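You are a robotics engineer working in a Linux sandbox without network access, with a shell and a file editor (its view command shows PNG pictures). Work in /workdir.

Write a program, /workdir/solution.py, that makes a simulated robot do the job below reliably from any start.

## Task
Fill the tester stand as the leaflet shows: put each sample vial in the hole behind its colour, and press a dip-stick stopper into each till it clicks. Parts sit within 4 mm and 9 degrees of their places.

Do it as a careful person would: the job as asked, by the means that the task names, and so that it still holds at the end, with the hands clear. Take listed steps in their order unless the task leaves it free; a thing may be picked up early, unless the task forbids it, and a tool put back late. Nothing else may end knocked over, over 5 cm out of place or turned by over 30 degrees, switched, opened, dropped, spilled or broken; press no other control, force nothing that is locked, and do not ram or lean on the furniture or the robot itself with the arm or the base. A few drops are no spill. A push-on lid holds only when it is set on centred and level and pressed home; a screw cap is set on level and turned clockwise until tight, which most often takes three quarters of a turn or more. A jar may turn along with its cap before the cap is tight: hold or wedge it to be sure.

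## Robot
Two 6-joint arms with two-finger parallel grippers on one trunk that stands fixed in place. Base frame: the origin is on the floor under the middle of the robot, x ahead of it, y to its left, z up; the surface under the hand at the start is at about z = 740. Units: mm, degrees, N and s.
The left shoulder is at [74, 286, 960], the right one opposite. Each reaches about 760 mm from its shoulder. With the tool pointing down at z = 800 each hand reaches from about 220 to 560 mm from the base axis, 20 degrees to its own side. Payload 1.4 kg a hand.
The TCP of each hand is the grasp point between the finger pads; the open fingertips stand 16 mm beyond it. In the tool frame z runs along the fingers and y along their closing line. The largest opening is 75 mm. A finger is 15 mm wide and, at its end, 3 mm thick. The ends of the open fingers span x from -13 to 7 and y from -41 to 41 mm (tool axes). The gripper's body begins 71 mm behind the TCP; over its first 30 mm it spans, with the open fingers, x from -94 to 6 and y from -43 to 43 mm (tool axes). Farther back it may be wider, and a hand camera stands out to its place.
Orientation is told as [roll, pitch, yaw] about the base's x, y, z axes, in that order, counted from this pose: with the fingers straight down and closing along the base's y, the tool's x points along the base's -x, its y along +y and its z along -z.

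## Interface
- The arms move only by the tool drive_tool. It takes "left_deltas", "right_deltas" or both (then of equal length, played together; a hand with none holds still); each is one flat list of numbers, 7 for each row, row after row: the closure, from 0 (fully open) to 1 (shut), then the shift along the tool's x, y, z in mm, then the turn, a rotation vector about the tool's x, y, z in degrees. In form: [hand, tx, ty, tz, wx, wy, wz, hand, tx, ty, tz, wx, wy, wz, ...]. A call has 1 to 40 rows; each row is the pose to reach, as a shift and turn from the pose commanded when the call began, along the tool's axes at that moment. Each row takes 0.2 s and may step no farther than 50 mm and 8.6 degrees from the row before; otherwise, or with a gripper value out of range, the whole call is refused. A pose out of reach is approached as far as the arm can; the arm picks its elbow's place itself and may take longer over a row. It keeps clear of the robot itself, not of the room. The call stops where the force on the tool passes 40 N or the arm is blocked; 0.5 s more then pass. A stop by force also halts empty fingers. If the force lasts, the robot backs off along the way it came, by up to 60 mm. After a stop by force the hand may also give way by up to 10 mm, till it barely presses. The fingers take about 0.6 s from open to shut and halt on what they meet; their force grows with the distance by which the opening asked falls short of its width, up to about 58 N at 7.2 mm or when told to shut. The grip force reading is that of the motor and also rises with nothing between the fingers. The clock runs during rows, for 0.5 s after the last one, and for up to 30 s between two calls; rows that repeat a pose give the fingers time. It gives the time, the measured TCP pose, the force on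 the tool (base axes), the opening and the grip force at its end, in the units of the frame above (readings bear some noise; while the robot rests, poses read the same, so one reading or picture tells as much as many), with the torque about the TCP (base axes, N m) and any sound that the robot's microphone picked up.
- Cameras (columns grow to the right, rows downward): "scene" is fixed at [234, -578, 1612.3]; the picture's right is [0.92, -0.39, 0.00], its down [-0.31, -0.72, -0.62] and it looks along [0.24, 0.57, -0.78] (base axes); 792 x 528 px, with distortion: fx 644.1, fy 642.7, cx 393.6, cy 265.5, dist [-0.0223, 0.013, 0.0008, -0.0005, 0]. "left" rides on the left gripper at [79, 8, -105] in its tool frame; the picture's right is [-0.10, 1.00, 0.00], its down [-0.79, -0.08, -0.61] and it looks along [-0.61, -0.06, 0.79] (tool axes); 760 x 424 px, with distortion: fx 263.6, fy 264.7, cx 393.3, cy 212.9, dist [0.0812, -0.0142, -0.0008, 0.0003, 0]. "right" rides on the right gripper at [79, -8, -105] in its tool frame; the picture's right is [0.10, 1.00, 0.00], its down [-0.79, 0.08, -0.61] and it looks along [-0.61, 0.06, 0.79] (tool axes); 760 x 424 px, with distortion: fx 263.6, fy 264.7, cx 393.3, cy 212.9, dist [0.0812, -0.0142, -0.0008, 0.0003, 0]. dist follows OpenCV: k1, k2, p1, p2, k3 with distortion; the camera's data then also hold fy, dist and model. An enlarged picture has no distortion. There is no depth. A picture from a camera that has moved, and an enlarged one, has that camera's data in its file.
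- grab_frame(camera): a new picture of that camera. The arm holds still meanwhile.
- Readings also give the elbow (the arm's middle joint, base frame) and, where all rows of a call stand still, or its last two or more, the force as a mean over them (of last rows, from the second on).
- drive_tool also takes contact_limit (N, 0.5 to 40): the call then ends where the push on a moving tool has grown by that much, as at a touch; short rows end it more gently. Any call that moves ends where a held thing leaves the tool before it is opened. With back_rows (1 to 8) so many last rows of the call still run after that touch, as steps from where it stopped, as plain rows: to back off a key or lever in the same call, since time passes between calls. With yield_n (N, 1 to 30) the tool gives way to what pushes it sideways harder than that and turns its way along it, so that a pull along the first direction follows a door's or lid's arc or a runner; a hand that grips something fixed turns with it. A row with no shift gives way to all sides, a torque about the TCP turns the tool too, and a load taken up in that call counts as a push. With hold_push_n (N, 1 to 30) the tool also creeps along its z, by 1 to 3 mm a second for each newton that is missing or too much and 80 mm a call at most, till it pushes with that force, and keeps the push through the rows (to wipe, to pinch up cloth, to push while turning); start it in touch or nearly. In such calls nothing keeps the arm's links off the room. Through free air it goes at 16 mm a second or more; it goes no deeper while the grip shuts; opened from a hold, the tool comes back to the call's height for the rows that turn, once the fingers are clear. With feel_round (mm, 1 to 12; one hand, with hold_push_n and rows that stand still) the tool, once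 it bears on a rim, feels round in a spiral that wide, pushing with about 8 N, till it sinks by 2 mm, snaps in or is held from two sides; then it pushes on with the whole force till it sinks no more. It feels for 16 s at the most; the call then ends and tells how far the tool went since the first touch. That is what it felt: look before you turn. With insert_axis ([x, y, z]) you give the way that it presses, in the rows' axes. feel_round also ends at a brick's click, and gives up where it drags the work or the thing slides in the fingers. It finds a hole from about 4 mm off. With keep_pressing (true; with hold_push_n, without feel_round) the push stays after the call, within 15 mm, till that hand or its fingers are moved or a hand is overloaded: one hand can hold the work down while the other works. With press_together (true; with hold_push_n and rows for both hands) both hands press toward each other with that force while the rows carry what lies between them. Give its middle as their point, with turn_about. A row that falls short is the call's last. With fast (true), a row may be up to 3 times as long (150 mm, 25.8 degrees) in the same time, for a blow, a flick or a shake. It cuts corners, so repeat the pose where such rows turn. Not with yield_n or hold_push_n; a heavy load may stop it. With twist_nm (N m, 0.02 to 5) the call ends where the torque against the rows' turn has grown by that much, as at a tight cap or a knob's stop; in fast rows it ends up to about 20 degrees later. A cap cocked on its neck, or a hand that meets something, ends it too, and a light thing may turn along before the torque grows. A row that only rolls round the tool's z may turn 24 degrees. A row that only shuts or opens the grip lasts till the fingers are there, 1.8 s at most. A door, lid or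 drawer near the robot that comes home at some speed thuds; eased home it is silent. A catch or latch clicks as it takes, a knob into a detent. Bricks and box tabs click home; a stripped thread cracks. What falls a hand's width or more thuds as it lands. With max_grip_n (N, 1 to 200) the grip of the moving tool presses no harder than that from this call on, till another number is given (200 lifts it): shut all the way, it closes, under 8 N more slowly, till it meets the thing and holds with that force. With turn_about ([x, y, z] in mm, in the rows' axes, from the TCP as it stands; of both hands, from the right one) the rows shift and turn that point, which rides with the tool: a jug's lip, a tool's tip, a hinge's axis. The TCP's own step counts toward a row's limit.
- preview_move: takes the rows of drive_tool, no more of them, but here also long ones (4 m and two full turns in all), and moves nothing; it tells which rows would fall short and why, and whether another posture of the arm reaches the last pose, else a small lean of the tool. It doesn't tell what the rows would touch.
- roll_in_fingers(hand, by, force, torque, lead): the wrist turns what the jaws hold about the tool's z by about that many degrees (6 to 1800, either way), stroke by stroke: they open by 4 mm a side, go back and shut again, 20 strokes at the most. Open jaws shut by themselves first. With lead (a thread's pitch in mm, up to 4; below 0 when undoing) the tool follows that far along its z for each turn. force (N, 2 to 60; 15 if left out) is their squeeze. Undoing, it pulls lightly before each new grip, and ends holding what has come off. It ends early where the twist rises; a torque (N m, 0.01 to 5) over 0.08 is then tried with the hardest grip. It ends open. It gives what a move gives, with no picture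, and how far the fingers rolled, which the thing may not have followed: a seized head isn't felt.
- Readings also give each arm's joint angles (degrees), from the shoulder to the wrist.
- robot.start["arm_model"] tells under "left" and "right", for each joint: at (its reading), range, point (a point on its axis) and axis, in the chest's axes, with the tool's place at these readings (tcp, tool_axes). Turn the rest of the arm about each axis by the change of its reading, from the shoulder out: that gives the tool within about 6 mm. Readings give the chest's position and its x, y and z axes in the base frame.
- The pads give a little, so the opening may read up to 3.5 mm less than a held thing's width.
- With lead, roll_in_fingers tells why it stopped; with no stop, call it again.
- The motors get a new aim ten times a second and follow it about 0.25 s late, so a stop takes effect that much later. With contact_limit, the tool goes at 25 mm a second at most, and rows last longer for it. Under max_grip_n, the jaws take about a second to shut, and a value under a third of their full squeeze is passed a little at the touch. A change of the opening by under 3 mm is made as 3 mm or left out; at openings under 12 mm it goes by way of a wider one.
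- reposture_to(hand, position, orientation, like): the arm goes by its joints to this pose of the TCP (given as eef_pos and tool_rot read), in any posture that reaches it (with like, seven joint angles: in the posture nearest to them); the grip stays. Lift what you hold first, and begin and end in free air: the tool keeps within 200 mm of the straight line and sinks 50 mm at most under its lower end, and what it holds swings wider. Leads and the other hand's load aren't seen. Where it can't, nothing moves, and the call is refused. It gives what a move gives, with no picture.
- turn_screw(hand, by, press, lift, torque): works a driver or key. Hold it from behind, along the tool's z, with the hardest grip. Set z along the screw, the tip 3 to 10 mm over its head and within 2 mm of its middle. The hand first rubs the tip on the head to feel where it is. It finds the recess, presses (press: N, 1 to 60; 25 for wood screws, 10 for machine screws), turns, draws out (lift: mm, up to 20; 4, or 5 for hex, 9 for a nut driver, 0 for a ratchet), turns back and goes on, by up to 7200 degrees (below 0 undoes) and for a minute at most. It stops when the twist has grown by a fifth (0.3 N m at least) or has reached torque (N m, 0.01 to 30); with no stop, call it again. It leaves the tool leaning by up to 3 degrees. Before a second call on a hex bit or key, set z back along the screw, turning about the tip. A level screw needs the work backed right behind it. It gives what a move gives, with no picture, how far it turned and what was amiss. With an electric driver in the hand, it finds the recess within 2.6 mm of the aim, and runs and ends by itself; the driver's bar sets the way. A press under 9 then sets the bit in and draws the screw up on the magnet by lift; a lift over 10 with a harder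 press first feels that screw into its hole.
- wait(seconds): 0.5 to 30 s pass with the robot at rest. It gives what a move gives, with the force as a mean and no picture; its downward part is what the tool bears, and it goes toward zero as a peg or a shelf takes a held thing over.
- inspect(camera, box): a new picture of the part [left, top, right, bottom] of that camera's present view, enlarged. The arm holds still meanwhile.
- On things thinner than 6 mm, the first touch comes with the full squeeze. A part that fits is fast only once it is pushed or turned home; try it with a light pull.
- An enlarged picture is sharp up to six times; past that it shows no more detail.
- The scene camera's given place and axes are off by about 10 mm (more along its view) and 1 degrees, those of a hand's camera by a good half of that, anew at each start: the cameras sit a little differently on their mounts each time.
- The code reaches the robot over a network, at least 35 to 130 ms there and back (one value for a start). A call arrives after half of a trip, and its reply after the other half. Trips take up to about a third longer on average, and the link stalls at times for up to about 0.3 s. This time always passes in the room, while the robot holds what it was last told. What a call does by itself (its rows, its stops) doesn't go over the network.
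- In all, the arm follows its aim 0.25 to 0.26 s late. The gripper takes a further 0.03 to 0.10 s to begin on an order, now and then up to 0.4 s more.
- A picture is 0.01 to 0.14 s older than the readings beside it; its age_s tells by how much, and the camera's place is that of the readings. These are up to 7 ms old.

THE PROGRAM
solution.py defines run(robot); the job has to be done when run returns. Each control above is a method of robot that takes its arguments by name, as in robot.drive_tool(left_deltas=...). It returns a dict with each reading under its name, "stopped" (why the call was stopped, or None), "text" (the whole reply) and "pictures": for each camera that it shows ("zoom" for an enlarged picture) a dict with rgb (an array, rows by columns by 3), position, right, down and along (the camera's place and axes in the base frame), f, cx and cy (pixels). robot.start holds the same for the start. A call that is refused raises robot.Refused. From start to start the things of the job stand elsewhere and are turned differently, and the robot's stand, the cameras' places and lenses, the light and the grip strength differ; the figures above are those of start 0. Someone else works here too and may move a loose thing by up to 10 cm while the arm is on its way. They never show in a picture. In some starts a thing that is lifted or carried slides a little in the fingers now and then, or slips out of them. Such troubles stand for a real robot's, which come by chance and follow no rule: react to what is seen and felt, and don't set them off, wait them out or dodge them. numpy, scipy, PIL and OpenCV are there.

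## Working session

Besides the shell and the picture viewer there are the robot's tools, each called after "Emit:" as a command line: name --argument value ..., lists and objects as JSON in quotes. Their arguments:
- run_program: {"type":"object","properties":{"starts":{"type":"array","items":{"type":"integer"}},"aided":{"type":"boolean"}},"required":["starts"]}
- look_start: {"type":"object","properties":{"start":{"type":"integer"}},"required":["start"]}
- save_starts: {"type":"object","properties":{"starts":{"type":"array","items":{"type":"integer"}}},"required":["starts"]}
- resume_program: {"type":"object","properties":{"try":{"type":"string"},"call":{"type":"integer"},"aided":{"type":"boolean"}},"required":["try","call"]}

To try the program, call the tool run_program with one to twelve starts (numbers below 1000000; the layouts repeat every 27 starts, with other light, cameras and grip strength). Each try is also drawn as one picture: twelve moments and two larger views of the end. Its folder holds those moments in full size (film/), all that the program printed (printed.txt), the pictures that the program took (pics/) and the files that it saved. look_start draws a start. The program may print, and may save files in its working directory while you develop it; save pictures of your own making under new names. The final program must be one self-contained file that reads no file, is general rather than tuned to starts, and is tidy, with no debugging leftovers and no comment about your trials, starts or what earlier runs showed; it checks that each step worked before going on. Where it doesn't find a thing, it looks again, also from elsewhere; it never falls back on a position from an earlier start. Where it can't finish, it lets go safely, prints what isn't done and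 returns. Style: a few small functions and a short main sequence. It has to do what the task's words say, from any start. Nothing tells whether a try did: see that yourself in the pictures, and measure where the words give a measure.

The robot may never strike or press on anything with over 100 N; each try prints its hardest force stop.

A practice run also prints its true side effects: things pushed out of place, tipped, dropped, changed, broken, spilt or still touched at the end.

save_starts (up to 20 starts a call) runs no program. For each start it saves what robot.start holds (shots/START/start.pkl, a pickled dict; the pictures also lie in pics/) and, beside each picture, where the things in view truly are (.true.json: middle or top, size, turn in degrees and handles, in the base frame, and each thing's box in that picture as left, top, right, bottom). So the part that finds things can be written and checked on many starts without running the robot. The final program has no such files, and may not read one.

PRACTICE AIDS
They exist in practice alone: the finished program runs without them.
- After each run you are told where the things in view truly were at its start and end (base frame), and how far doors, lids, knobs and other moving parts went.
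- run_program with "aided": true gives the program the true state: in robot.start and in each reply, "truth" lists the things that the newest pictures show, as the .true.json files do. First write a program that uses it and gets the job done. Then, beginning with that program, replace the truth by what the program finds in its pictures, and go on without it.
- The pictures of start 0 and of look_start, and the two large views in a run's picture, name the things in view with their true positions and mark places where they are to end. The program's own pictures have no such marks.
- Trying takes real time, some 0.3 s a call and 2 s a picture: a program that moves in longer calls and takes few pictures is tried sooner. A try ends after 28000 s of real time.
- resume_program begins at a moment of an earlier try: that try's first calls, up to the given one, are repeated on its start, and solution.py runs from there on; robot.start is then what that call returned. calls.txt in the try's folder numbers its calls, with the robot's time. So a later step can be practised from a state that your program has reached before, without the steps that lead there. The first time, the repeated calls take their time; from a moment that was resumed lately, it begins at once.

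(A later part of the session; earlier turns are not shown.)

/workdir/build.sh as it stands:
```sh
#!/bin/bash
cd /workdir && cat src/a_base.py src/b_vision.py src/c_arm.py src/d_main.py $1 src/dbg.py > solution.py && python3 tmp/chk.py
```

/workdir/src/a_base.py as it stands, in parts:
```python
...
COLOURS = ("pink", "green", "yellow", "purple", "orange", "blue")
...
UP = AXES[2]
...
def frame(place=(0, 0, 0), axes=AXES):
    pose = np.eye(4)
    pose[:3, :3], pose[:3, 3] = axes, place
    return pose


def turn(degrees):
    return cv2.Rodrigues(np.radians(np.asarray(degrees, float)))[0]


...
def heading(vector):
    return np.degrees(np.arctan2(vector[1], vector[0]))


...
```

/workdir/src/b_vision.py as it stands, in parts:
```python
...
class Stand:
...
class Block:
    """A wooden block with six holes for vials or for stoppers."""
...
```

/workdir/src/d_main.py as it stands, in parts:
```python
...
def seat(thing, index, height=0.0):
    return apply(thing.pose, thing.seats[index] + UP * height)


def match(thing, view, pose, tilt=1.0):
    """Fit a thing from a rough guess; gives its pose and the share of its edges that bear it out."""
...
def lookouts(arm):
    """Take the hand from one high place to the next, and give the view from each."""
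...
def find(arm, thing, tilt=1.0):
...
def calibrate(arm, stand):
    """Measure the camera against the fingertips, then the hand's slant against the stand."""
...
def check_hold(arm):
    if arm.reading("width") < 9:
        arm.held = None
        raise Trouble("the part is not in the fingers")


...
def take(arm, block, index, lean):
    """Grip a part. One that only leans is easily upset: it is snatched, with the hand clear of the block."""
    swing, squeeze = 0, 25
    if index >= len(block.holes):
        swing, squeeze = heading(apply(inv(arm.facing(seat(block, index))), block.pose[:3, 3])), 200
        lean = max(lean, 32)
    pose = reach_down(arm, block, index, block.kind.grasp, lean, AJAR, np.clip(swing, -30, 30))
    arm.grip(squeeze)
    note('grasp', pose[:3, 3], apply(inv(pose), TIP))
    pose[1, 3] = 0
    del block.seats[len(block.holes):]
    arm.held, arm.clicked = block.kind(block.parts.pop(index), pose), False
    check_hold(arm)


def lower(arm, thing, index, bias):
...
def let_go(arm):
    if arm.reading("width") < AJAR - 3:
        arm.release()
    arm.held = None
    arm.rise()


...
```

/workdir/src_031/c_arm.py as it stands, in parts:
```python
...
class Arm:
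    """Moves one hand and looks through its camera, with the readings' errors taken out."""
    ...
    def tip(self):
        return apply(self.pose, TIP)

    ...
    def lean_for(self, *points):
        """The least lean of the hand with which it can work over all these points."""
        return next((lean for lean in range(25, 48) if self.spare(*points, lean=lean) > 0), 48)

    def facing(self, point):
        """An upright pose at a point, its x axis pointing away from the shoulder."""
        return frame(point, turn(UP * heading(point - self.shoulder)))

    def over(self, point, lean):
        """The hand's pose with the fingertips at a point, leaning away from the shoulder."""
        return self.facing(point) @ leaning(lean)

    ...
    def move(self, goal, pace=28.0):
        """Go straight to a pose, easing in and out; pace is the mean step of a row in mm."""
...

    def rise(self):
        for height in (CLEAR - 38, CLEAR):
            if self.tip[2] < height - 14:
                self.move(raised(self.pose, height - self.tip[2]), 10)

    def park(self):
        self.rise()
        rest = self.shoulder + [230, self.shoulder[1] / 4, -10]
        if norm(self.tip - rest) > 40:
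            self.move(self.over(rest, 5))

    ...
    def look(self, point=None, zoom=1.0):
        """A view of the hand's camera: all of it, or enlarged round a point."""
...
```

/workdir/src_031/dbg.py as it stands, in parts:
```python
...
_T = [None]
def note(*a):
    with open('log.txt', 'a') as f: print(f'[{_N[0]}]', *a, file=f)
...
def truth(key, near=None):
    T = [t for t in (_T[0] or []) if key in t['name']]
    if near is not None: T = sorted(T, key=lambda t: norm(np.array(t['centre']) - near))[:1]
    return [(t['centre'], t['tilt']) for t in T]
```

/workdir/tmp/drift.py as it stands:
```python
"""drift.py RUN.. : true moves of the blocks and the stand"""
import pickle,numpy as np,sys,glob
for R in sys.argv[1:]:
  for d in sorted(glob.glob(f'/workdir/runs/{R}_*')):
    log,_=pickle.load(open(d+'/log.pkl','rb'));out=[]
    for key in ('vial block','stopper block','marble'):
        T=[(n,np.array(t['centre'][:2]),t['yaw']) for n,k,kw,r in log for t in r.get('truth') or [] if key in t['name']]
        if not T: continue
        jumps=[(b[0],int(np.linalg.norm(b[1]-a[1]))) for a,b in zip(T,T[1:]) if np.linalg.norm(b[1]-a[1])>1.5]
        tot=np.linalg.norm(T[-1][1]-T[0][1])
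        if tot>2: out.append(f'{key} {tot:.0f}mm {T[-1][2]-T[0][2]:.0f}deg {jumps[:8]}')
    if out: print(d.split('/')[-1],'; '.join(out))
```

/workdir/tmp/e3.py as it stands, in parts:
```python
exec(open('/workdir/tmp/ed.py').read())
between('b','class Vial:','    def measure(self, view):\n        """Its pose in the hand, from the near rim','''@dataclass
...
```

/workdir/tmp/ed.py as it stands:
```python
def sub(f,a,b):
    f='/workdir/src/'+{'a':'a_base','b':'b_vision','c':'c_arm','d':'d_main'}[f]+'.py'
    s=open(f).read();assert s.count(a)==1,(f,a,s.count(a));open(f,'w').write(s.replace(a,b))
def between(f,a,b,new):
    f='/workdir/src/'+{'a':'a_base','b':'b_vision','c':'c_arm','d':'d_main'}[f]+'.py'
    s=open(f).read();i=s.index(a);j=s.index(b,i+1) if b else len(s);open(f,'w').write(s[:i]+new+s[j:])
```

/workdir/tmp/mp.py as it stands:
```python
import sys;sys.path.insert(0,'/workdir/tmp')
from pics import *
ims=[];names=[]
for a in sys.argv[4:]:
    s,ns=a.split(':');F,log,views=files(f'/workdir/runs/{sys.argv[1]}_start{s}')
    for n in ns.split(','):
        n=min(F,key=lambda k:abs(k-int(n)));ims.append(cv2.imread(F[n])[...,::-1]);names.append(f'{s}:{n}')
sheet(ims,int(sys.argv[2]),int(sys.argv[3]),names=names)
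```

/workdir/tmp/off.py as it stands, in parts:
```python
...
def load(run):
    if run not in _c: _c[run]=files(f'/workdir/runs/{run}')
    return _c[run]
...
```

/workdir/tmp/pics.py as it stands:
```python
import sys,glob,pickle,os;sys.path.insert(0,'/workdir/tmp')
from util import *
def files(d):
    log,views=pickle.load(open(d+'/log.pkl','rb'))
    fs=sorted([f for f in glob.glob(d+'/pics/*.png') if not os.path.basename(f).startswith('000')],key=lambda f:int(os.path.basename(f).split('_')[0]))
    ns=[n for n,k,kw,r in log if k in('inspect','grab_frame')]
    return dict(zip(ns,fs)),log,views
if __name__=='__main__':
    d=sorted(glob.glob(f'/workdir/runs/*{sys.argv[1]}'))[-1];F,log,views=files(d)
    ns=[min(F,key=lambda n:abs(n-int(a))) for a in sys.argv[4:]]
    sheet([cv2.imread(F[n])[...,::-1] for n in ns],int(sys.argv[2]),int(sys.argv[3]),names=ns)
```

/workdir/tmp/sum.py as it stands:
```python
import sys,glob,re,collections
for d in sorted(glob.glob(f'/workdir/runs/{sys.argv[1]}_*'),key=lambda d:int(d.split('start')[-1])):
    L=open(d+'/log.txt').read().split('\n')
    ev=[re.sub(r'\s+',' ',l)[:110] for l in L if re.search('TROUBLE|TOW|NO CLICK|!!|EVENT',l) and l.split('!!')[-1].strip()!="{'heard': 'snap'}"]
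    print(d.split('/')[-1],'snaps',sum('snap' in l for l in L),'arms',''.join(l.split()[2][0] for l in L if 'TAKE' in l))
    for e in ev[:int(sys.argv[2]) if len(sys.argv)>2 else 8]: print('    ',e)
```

View /workdir/tmp/a.png

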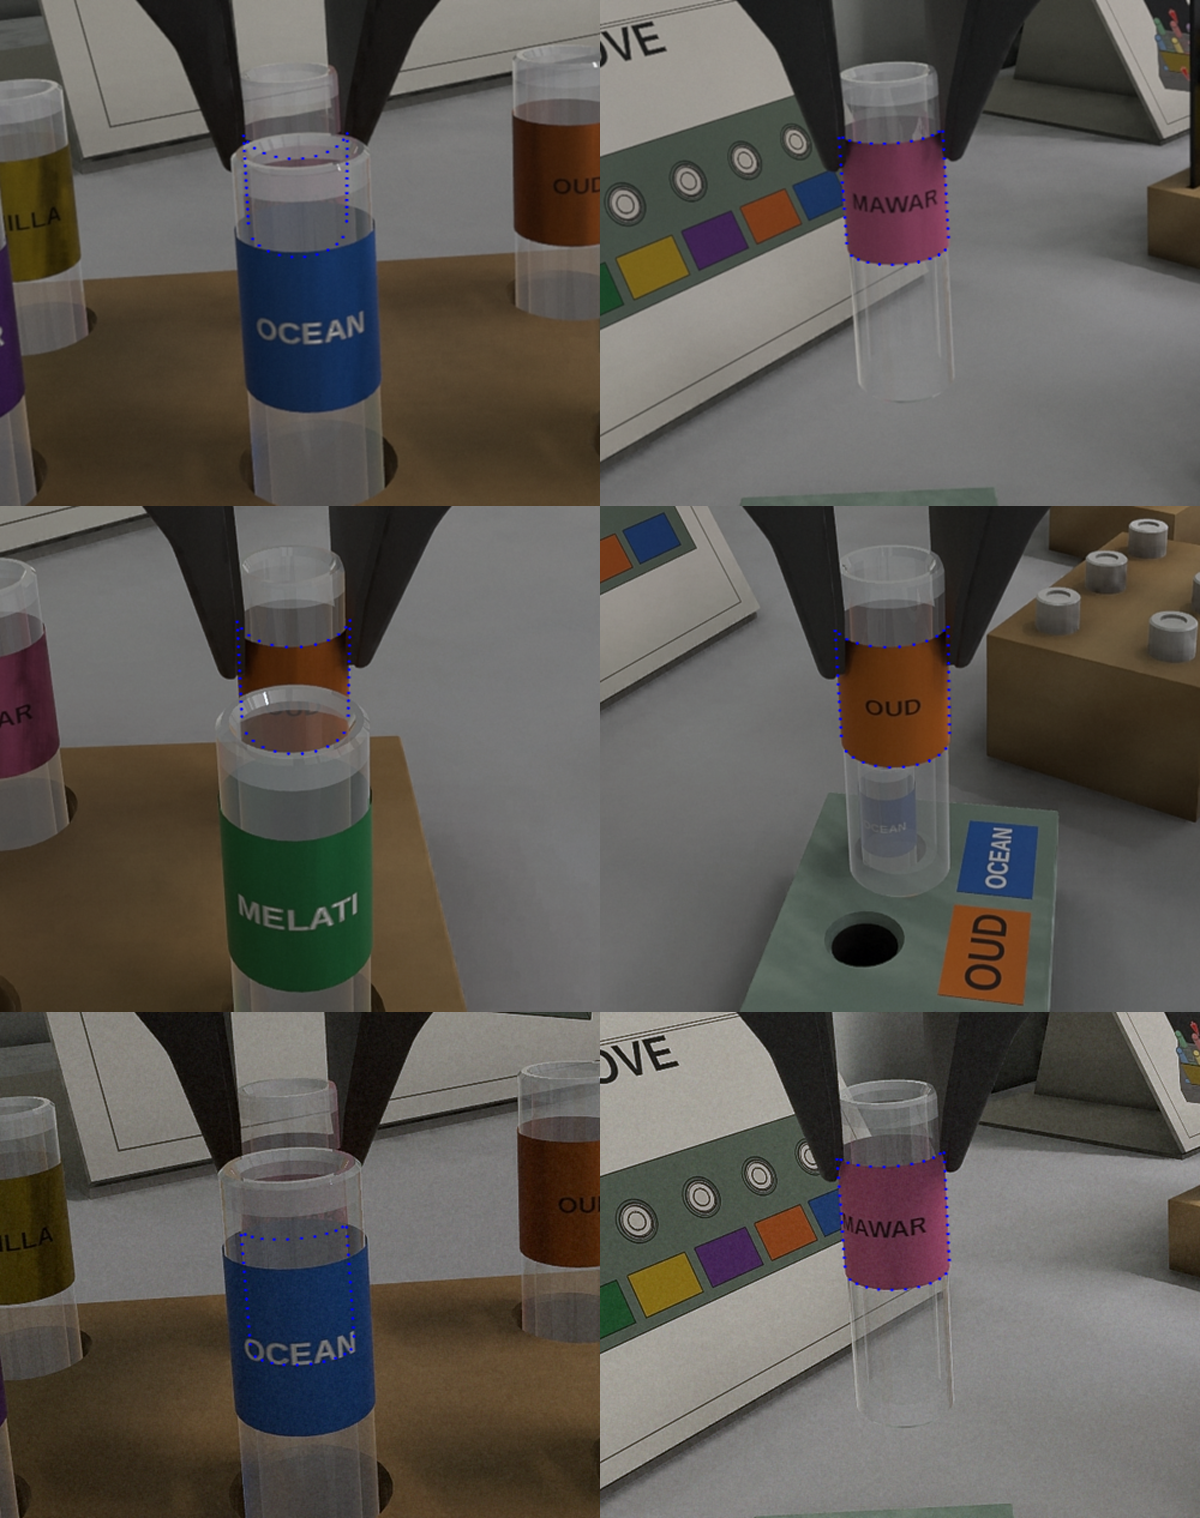

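```bash
cd /workdir && cat > tmp/lift.py <<'EOF'
"""true sideways drift of the part over the first lift"""
import pickle,numpy as np,sys,glob,re
exec(open('/workdir/src/a_base.py').read())
np.set_printoptions(precision=1,suppress=True,linewidth=200)
A={'v':[],'s':[]}
for run in sys.argv[1:]:
  for d in sorted(glob.glob(f'/workdir/runs/{run}_*')):
    log,_=pickle.load(open(d+'/log.pkl','rb'));R={n:r for n,k,kw,r in log if k=='drive_tool'}
    for l in open(d+'/log.txt'):
        m=re.match(r'\[(\d+)\]\s+(.*)',l)
        if not m: continue
        n,t=int(m[1]),m[2]
        if t.startswith('TAKE'): _,side,shade,idx,hole,lean=t.split()[:6]
        if t.startswith('grasp'):
            p=np.array(R[n][side+'_eef_pos']);ns=[max(k for k in R if k<n),n,min(k for k in R if k>n)];C=[]
            for k in ns:
                T=[t for t in R[k]['truth'] if ('dip' if shade=='white' else shade+' sample') in t['name']]
                if T: C.append(np.array(min(T,key=lambda t:norm((t['centre']-p)[:2]))['centre']))
            if len(C)<3: continue
            F=turn(UP*heading(p-[74,286 if side=='left' else -286,0]))
            A['s' if shade=='white' else 'v'].append([int(lean),*(C[1]-C[0])@F,*(C[2]-C[1])@F,*(R[ns[2]][side+'_eef_pos']-p)@F,R[n][side+'_width']])
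for k,v in A.items():
    v=np.array(v);print(k,len(v));print(np.percentile(v,[1,16,50,84,99],axis=0))
    for lo,hi in ((25,28),(28,36),(36,50)): w=v[(v[:,0]>=lo)&(v[:,0]<hi)];print('   lean',lo,len(w),w[:,4].mean().round(1),w[:,4].std().round(1))
EOF
python3 tmp/lift.py 031 033 034; python3 tmp/mp.py 034 2 760 412345:36,48
```

```text
v 204
[[25.  -1.2 -1.3  0.  -5.1 -1.8 41.1 -4.5 -1.8 46.2 12.5]
 [25.  -0.3 -1.   0.  -3.9 -0.6 51.  -3.2 -0.4 51.8 12.7]
 [25.   0.   0.   0.  -3.  -0.  55.  -2.4  0.1 55.4 12.9]
 [35.   0.6  1.   0.  -2.   0.6 60.  -1.6  0.7 60.5 13. ]
 [44.   1.2  1.4  0.  -0.   1.1 65.  -0.5  1.9 65.8 13.2]]
   lean 25 134 -2.7 0.8
   lean 28 42 -3.0 1.1
   lean 36 28 -2.4 3.5
s 203
[[25.  -1.  -2.1  0.  -4.4 -1.4 33.  -4.  -1.7 34.7 12.5]
 [25.  -0.2 -1.   1.  -3.2 -0.6 37.  -2.7 -0.8 37.6 12.7]
 [25.   0.   0.   1.  -2.2  0.1 44.  -2.  -0.2 45.1 12.8]
 [37.   0.9  0.3  1.  -1.4  0.5 52.  -1.3  0.6 52.4 12.9]
 [42.   1.3  1.4  1.  -0.   1.2 56.  -0.1  1.6 56.8 13. ]]
   lean 25 114 -2.5 1.1
   lean 28 53 -2.4 0.9
   lean 36 36 -2.4 0.9
```

View /workdir/tmp/a.png

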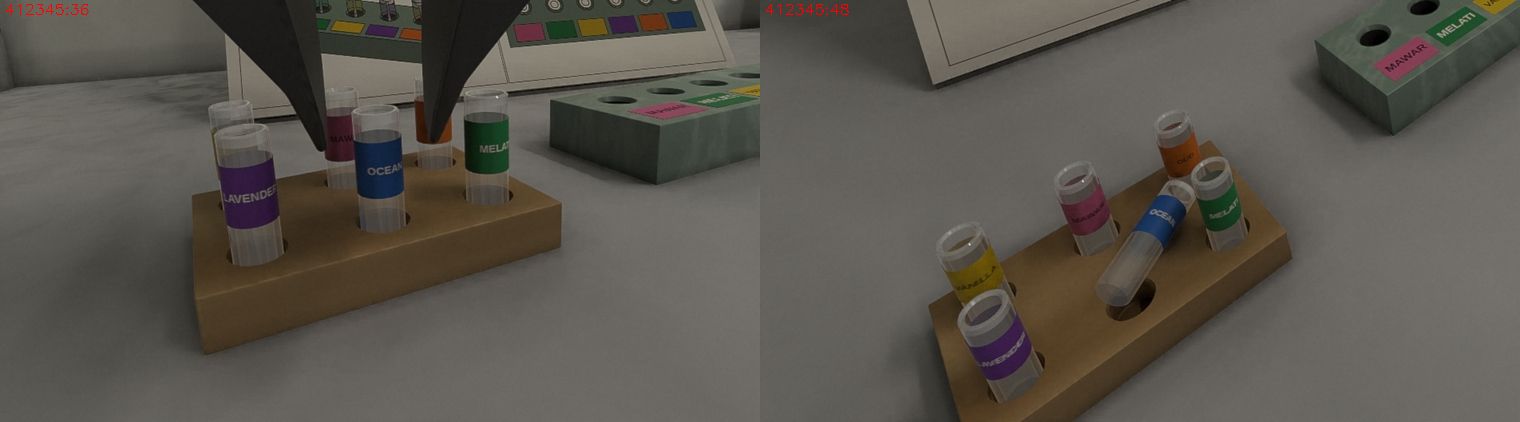

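```bash
cd /workdir && cp -r src src_034 && cat > tmp/e4.py <<'EOF'
exec(open('/workdir/tmp/ed.py').read())
sub('d','''    arm.held, arm.clicked = block.kind(block.parts.pop(index), pose), False
    check_hold(arm)
''','''    arm.held, arm.clicked = block.kind(block.parts.pop(index), pose), False
    arm.nudge([3, 0, 14])         # the wrist lags as it rises, and would drag the block along
    check_hold(arm)
''')
sub('c','''    def rise(self):''','''    def nudge(self, shift):
        """Shift slowly by so much away from the shoulder, to the left and up."""
        self.move(frame(self.facing(self.tip)[:3, :3] @ shift) @ self.pose, 5)

    def rise(self):''')
EOF
python3 tmp/e4.py; cat > tmp/x_drop.py <<'EOF'
def run(robot):
    arm = Arm(robot, "left")
    block, stand = Block(Vial, 16, 5, 8.4, COLOURS), Stand()
    calibrate(arm, stand); find(arm, block)
    rng = np.random.default_rng(int(arm.tip[0] * 1000))
    for index in list(block.parts)[:5]:
        try:
            colour = block.parts[index]
            take(arm, block, index, arm.lean_for(seat(block, index)))
        except Trouble as t:
            note('TROUBLE', t); continue
        arm.nudge([0, 0, rng.uniform(5, 25)])
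        arm.nudge(turn(UP * rng.uniform(0, 360)) @ [rng.uniform(4, 9), 0, 0])
        let_go(arm)
        note('EVENT dropped', colour, truth(colour + ' sample'))
    for k, view in zip(range(2), lookouts(arm)):
        for t in [t for t in _T[0] if 'sample' in t['name'] and (t['tilt'] > 15 or abs(t['centre'][2] - 768) > 3)]:
            arm.look(np.array(t['centre']), 6)
    for t in [t for t in _T[0] if 'sample' in t['name'] and (t['tilt'] > 15 or abs(t['centre'][2] - 768) > 3)]:
        arm.move(arm.over(np.array(t['centre']) + UP * 70, 20))
        arm.look(np.array(t['centre']), 3.3)
    arm.park()
EOF
./build.sh tmp/x_drop.py; python3 -c "
import pickle,glob
s=pickle.load(open(sorted(glob.glob('/workdir/shots/*/start.pkl'))[0],'rb'));print(s['arm_model']['left']['range'])"
```

```text
[[-148.0, 173.0], [-88.0, 118.0], [0.0, 0.0], [2.0, 175.0], [-88.0, 88.0], [2.0, 178.0], [-118.0, 118.0]]
```

Emit:
run_program --starts '[1,2,5,26]' --aided true

```text
start 1: the program ran to its end; ended at 131 s after 119 calls; force stops 0; side effects: none; picture: runs/035_start1/film.png
truly, at the start (base frame, mm): marble tester stand middle [555.0, 32.0, 753.0], turned -75.0 degrees; pink sample vial middle [500.0, 255.0, 768.0], turned -76.0 degrees; green sample vial middle [473.0, 209.0, 768.0], turned -76.0 degrees; yellow sample vial middle [491.0, 292.0, 768.0], turned -76.0 degrees; purple sample vial middle [454.0, 283.0, 768.0], turned -76.0 degrees; orange sample vial middle [509.0, 218.0, 768.0], turned -76.0 degrees; blue sample vial middle [463.0, 246.0, 768.0], turned -76.0 degrees; dip-stick stopper middle [469.0, -135.0, 772.0], turned -86.0 degrees; dip-stick stopper middle [471.0, -172.0, 772.0], turned -86.0 degrees; dip-stick stopper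 middle [474.0, -210.0, 772.0], turned -86.0 degrees; dip-stick stopper middle [507.0, -132.0, 772.0], turned -86.0 degrees; dip-stick stopper middle [509.0, -170.0, 772.0], turned -86.0 degrees; dip-stick stopper middle [512.0, -208.0, 772.0], turned -86.0 degrees; yellow roll-on bottle middle [495.0, -410.0, 773.0], turned -90.0 degrees; purple roll-on bottle middle [495.0, -354.0, 773.0], turned -90.0 degrees; blue roll-on bottle middle [495.0, -298.0, 773.0], turned -90.0 degrees
truly, at the end (base frame, mm): marble tester stand middle [555.0, 32.0, 753.0], turned -75.0 degrees; pink sample vial middle [501.0, 256.0, 768.0], turned -77.0 degrees; green sample vial middle [464.0, 209.0, 779.0], turned -78.0 degrees; yellow sample vial middle [484.0, 322.0, 757.0], turned 136.0 degrees; purple sample vial middle [456.0, 285.0, 768.0], turned -77.0 degrees; orange sample vial middle [499.0, 221.0, 779.0], turned -77.0 degrees; blue sample vial middle [451.0, 260.0, 763.0], turned -150.0 degrees; dip-stick stopper middle [469.0, -135.0, 772.0], turned -86.0 degrees; dip-stick stopper middle [471.0, -172.0, 772.0], turned -86.0 degrees; dip-stick stopper middle [474.0, -210.0, 772.0], turned -86.0 degrees; dip-stick stopper middle [507.0, -132.0, 772.0], turned -86.0 degrees; dip-stick stopper middle [509.0, -170.0, 772.0], turned -86.0 degrees; dip-stick stopper middle [512.0, -208.0, 772.0], turned -86.0 degrees; vial block middle [483.0, 252.0, 748.0], turned -77.0 degrees; yellow roll-on bottle middle [495.0, -410.0, 773.0], turned -90.0 degrees; purple roll-on bottle middle [495.0, -354.0, 773.0], turned -90.0 degrees

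start 2: the program ran to its end; ended at 144 s after 124 calls; force stops 0; side effects: none; picture: runs/035_start2/film.png
truly, at the start (base frame, mm): marble tester stand middle [518.0, 64.0, 753.0], turned -27.0 degrees; pink sample vial middle [605.0, 252.0, 768.0], turned -99.0 degrees; green sample vial middle [562.0, 220.0, 768.0], turned -99.0 degrees; yellow sample vial middle [611.0, 289.0, 768.0], turned -99.0 degrees; purple sample vial middle [573.0, 295.0, 768.0], turned -99.0 degrees; orange sample vial middle [599.0, 214.0, 768.0], turned -99.0 degrees; blue sample vial middle [567.0, 258.0, 768.0], turned -99.0 degrees; dip-stick stopper middle [521.0, -65.0, 772.0], turned -107.0 degrees; dip-stick stopper middle [510.0, -101.0, 772.0], turned -107.0 degrees; dip-stick stopper middle [500.0, -138.0, 772.0], turned -107.0 degrees; dip-stick stopper middle [558.0, -75.0, 772.0], turned -107.0 degrees; dip-stick stopper middle [547.0, -112.0, 772.0], turned -107.0 degrees; dip-stick stopper middle [536.0, -148.0, 772.0], turned -107.0 degrees; yellow roll-on bottle middle [545.0, -410.0, 773.0], turned -90.0 degrees; purple roll-on bottle middle [545.0, -354.0, 773.0], turned -90.0 degrees; vial block middle [586.0, 255.0, 748.0], turned -99.0 degrees
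truly, at the end (base frame, mm): marble tester stand middle [518.0, 64.0, 753.0], turned -27.0 degrees; pink sample vial middle [606.0, 256.0, 771.0], turned -76.0 degrees; green sample vial middle [558.0, 214.0, 769.0], turned -96.0 degrees; yellow sample vial middle [609.0, 285.0, 768.0], turned -97.0 degrees; purple sample vial middle [571.0, 290.0, 768.0], turned -97.0 degrees; orange sample vial middle [588.0, 212.0, 766.0], turned -96.0 degrees; blue sample vial middle [536.0, 254.0, 757.0], turned -99.0 degrees; dip-stick stopper middle [521.0, -65.0, 772.0], turned -107.0 degrees; dip-stick stopper middle [510.0, -101.0, 772.0], turned -107.0 degrees; dip-stick stopper middle [500.0, -138.0, 772.0], turned -107.0 degrees; dip-stick stopper middle [558.0, -75.0, 772.0], turned -107.0 degrees; dip-stick stopper middle [547.0, -112.0, 772.0], turned -107.0 degrees; dip-stick stopper middle [536.0, -148.0, 772.0], turned -107.0 degrees; yellow roll-on bottle middle [545.0, -410.0, 773.0], turned -90.0 degrees; purple roll-on bottle middle [545.0, -354.0, 773.0], turned -90.0 degrees; blue roll-on bottle middle [545.0, -298.0, 773.0], turned -90.0 degrees

start 5: the program ran to its end; ended at 154 s after 155 calls; force stops 0; side effects: none; picture: runs/035_start5/film.png
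truly, at the start (base frame, mm): marble tester stand middle [530.0, 18.0, 753.0], turned 52.0 degrees; pink sample vial middle [503.0, 211.0, 768.0], turned -85.0 degrees; green sample vial middle [468.0, 170.0, 768.0], turned -85.0 degrees; yellow sample vial middle [499.0, 249.0, 768.0], turned -85.0 degrees; purple sample vial middle [462.0, 246.0, 768.0], turned -85.0 degrees; orange sample vial middle [506.0, 173.0, 768.0], turned -85.0 degrees; blue sample vial middle [465.0, 208.0, 768.0], turned -85.0 degrees; dip-stick stopper middle [485.0, -167.0, 772.0], turned -77.0 degrees; dip-stick stopper middle [494.0, -204.0, 772.0], turned -77.0 degrees; dip-stick stopper middle [502.0, -241.0, 772.0], turned -77.0 degrees; dip-stick stopper middle [522.0, -159.0, 772.0], turned -77.0 degrees; dip-stick stopper middle [531.0, -196.0, 772.0], turned -77.0 degrees; dip-stick stopper middle [539.0, -233.0, 772.0], turned -77.0 degrees; yellow roll-on bottle middle [445.0, -460.0, 773.0], turned -90.0 degrees; purple roll-on bottle middle [445.0, -404.0, 773.0], turned -90.0 degrees; blue roll-on bottle middle [445.0, -348.0, 773.0], turned -90.0 degrees
truly, at the end (base frame, mm): marble tester stand middle [530.0, 18.0, 753.0], turned 52.0 degrees; pink sample vial middle [493.0, 211.0, 771.0], turned -85.0 degrees; green sample vial middle [463.0, 171.0, 769.0], turned -85.0 degrees; yellow sample vial middle [485.0, 250.0, 766.0], turned -83.0 degrees; purple sample vial middle [456.0, 247.0, 769.0], turned -85.0 degrees; orange sample vial middle [493.0, 174.0, 766.0], turned -85.0 degrees; blue sample vial middle [464.0, 209.0, 768.0], turned -85.0 degrees; dip-stick stopper middle [485.0, -167.0, 772.0], turned -77.0 degrees; dip-stick stopper middle [494.0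, -204.0, 772.0], turned -77.0 degrees; dip-stick stopper middle [502.0, -241.0, 772.0], turned -77.0 degrees; yellow roll-on bottle middle [445.0, -460.0, 773.0], turned -90.0 degrees; purple roll-on bottle middle [445.0, -404.0, 773.0], turned -90.0 degrees; blue roll-on bottle middle [445.0, -348.0, 773.0], turned -90.0 degrees; vial block middle [483.0, 211.0, 748.0], turned -85.0 degrees; green roll-on bottle middle [505.0, -460.0, 773.0], turned -90.0 degrees; pink roll-on bottle middle [505.0, -404.0, 773.0], turned -90.0 degrees

start 26: the program ran to its end; ended at 134 s after 116 calls; force stops 0; side effects: none; picture: runs/035_start26/film.png
truly, at the start (base frame, mm): marble tester stand middle [514.0, 97.0, 753.0], turned -147.0 degrees; pink sample vial middle [462.0, 287.0, 768.0], turned -125.0 degrees; green sample vial middle [409.0, 278.0, 768.0], turned -125.0 degrees; yellow sample vial middle [484.0, 318.0, 768.0], turned -125.0 degrees; purple sample vial middle [453.0, 340.0, 768.0], turned -125.0 degrees; orange sample vial middle [440.0, 256.0, 768.0], turned -125.0 degrees; blue sample vial middle [431.0, 309.0, 768.0], turned -125.0 degrees; dip-stick stopper middle [477.0, -58.0, 772.0], turned -59.0 degrees; dip-stick stopper middle [497.0, -91.0, 772.0], turned -59.0 degrees; dip-stick stopper middle [517.0, -123.0, 772.0], turned -59.0 degrees; dip-stick stopper middle [510.0, -38.0, 772.0], turned -59.0 degrees; dip-stick stopper middle [529.0, -71.0, 772.0], turned -59.0 degrees; dip-stick stopper middle [549.0, -103.0, 772.0], turned -59.0 degrees; yellow roll-on bottle middle [495.0, -360.0, 773.0], turned -90.0 degrees; purple roll-on bottle middle [495.0, -304.0, 773.0], turned -90.0 degrees; green roll-on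 bottle middle [555.0, -360.0, 773.0], turned -90.0 degrees
truly, at the end (base frame, mm): marble tester stand middle [514.0, 97.0, 753.0], turned -147.0 degrees; pink sample vial middle [458.0, 284.0, 768.0], turned -116.0 degrees; green sample vial middle [405.0, 275.0, 768.0], turned -131.0 degrees; yellow sample vial middle [480.0, 315.0, 768.0], turned -125.0 degrees; purple sample vial middle [414.0, 378.0, 747.0], turned 129.0 degrees; orange sample vial middle [436.0, 253.0, 768.0], turned -125.0 degrees; blue sample vial middle [417.0, 315.0, 779.0], turned -125.0 degrees; dip-stick stopper middle [477.0, -58.0, 772.0], turned -59.0 degrees; dip-stick stopper middle [497.0, -91.0, 772.0], turned -59.0 degrees; dip-stick stopper middle [517.0, -123.0, 772.0], turned -59.0 degrees; dip-stick stopper middle [510.0, -38.0, 772.0], turned -59.0 degrees; dip-stick stopper middle [529.0, -71.0, 772.0], turned -59.0 degrees; dip-stick stopper middle [549.0, -103.0, 772.0], turned -59.0 degrees; vial block middle [443.0, 296.0, 748.0], turned -125.0 degrees; yellow roll-on bottle middle [495.0, -360.0, 773.0], turned -90.0 degrees; purple roll-on bottle middle [495.0, -304.0, 773.0], turned -90.0 degrees
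```

```bash
cd /workdir && ./build.sh; python3 tmp/sum.py 035 20; python3 tmp/lift.py 035 2>&1 | head -6; python3 tmp/drift.py 035
```

```text
035_start1 snaps 0 arms 
     [29] EVENT dropped orange [([499.0, 220.0, 779.0], 0)]
     [46] EVENT dropped pink [([502.0, 255.0, 768.0], 0)]
     [63] EVENT dropped yellow [([484.0, 320.0, 757.0], 119)]
     [80] EVENT dropped green [([464.0, 208.0, 779.0], 0)]
     [97] EVENT dropped blue [([451.0, 260.0, 763.0], 90)]
035_start2 snaps 0 arms 
     [29] EVENT dropped orange [([586.0, 217.0, 766.0], 63)]
     [46] EVENT dropped pink [([604.0, 260.0, 771.0], 27)]
     [63] TROUBLE something is in the way
     [84] EVENT dropped green [([558.0, 214.0, 769.0], 16)]
     [101] EVENT dropped blue [([536.0, 254.0, 757.0], 117)]
035_start5 snaps 0 arms 
     [31] EVENT dropped orange [([493.0, 174.0, 766.0], 63)]
     [48] EVENT dropped pink [([494.0, 211.0, 771.0], 28)]
     [65] EVENT dropped yellow [([485.0, 250.0, 766.0], 63)]
     [101] TROUBLE the vial block was not found
     [133] TROUBLE the vial block was not found
035_start26 snaps 0 arms 
     [34] EVENT dropped purple [([414.0, 378.0, 747.0], 90)]
     [51] EVENT dropped blue [([420.0, 318.0, 779.0], 0)]
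     [68] EVENT dropped green [([407.0, 276.0, 768.0], 0)]
     [85] EVENT dropped yellow [([482.0, 315.0, 768.0], 0)]
     [102] EVENT dropped pink [([458.0, 284.0, 768.0], 0)]
Traceback (most recent call last):
  File "/workdir/tmp/lift.py", line 15, in <module>
    p=np.array(R[n][side+'_eef_pos']);ns=[max(k for k in R if k<n),n,min(k for k in R if k>n)];C=[]
                    ^^^^
NameError: name 'side' is not defined. Did you mean: 'slice'?
035_start1 vial block 2mm -1deg [(43, 3)]
035_start2 vial block 6mm 3deg [(81, 6)]
035_start26 vial block 4mm 0deg []
```

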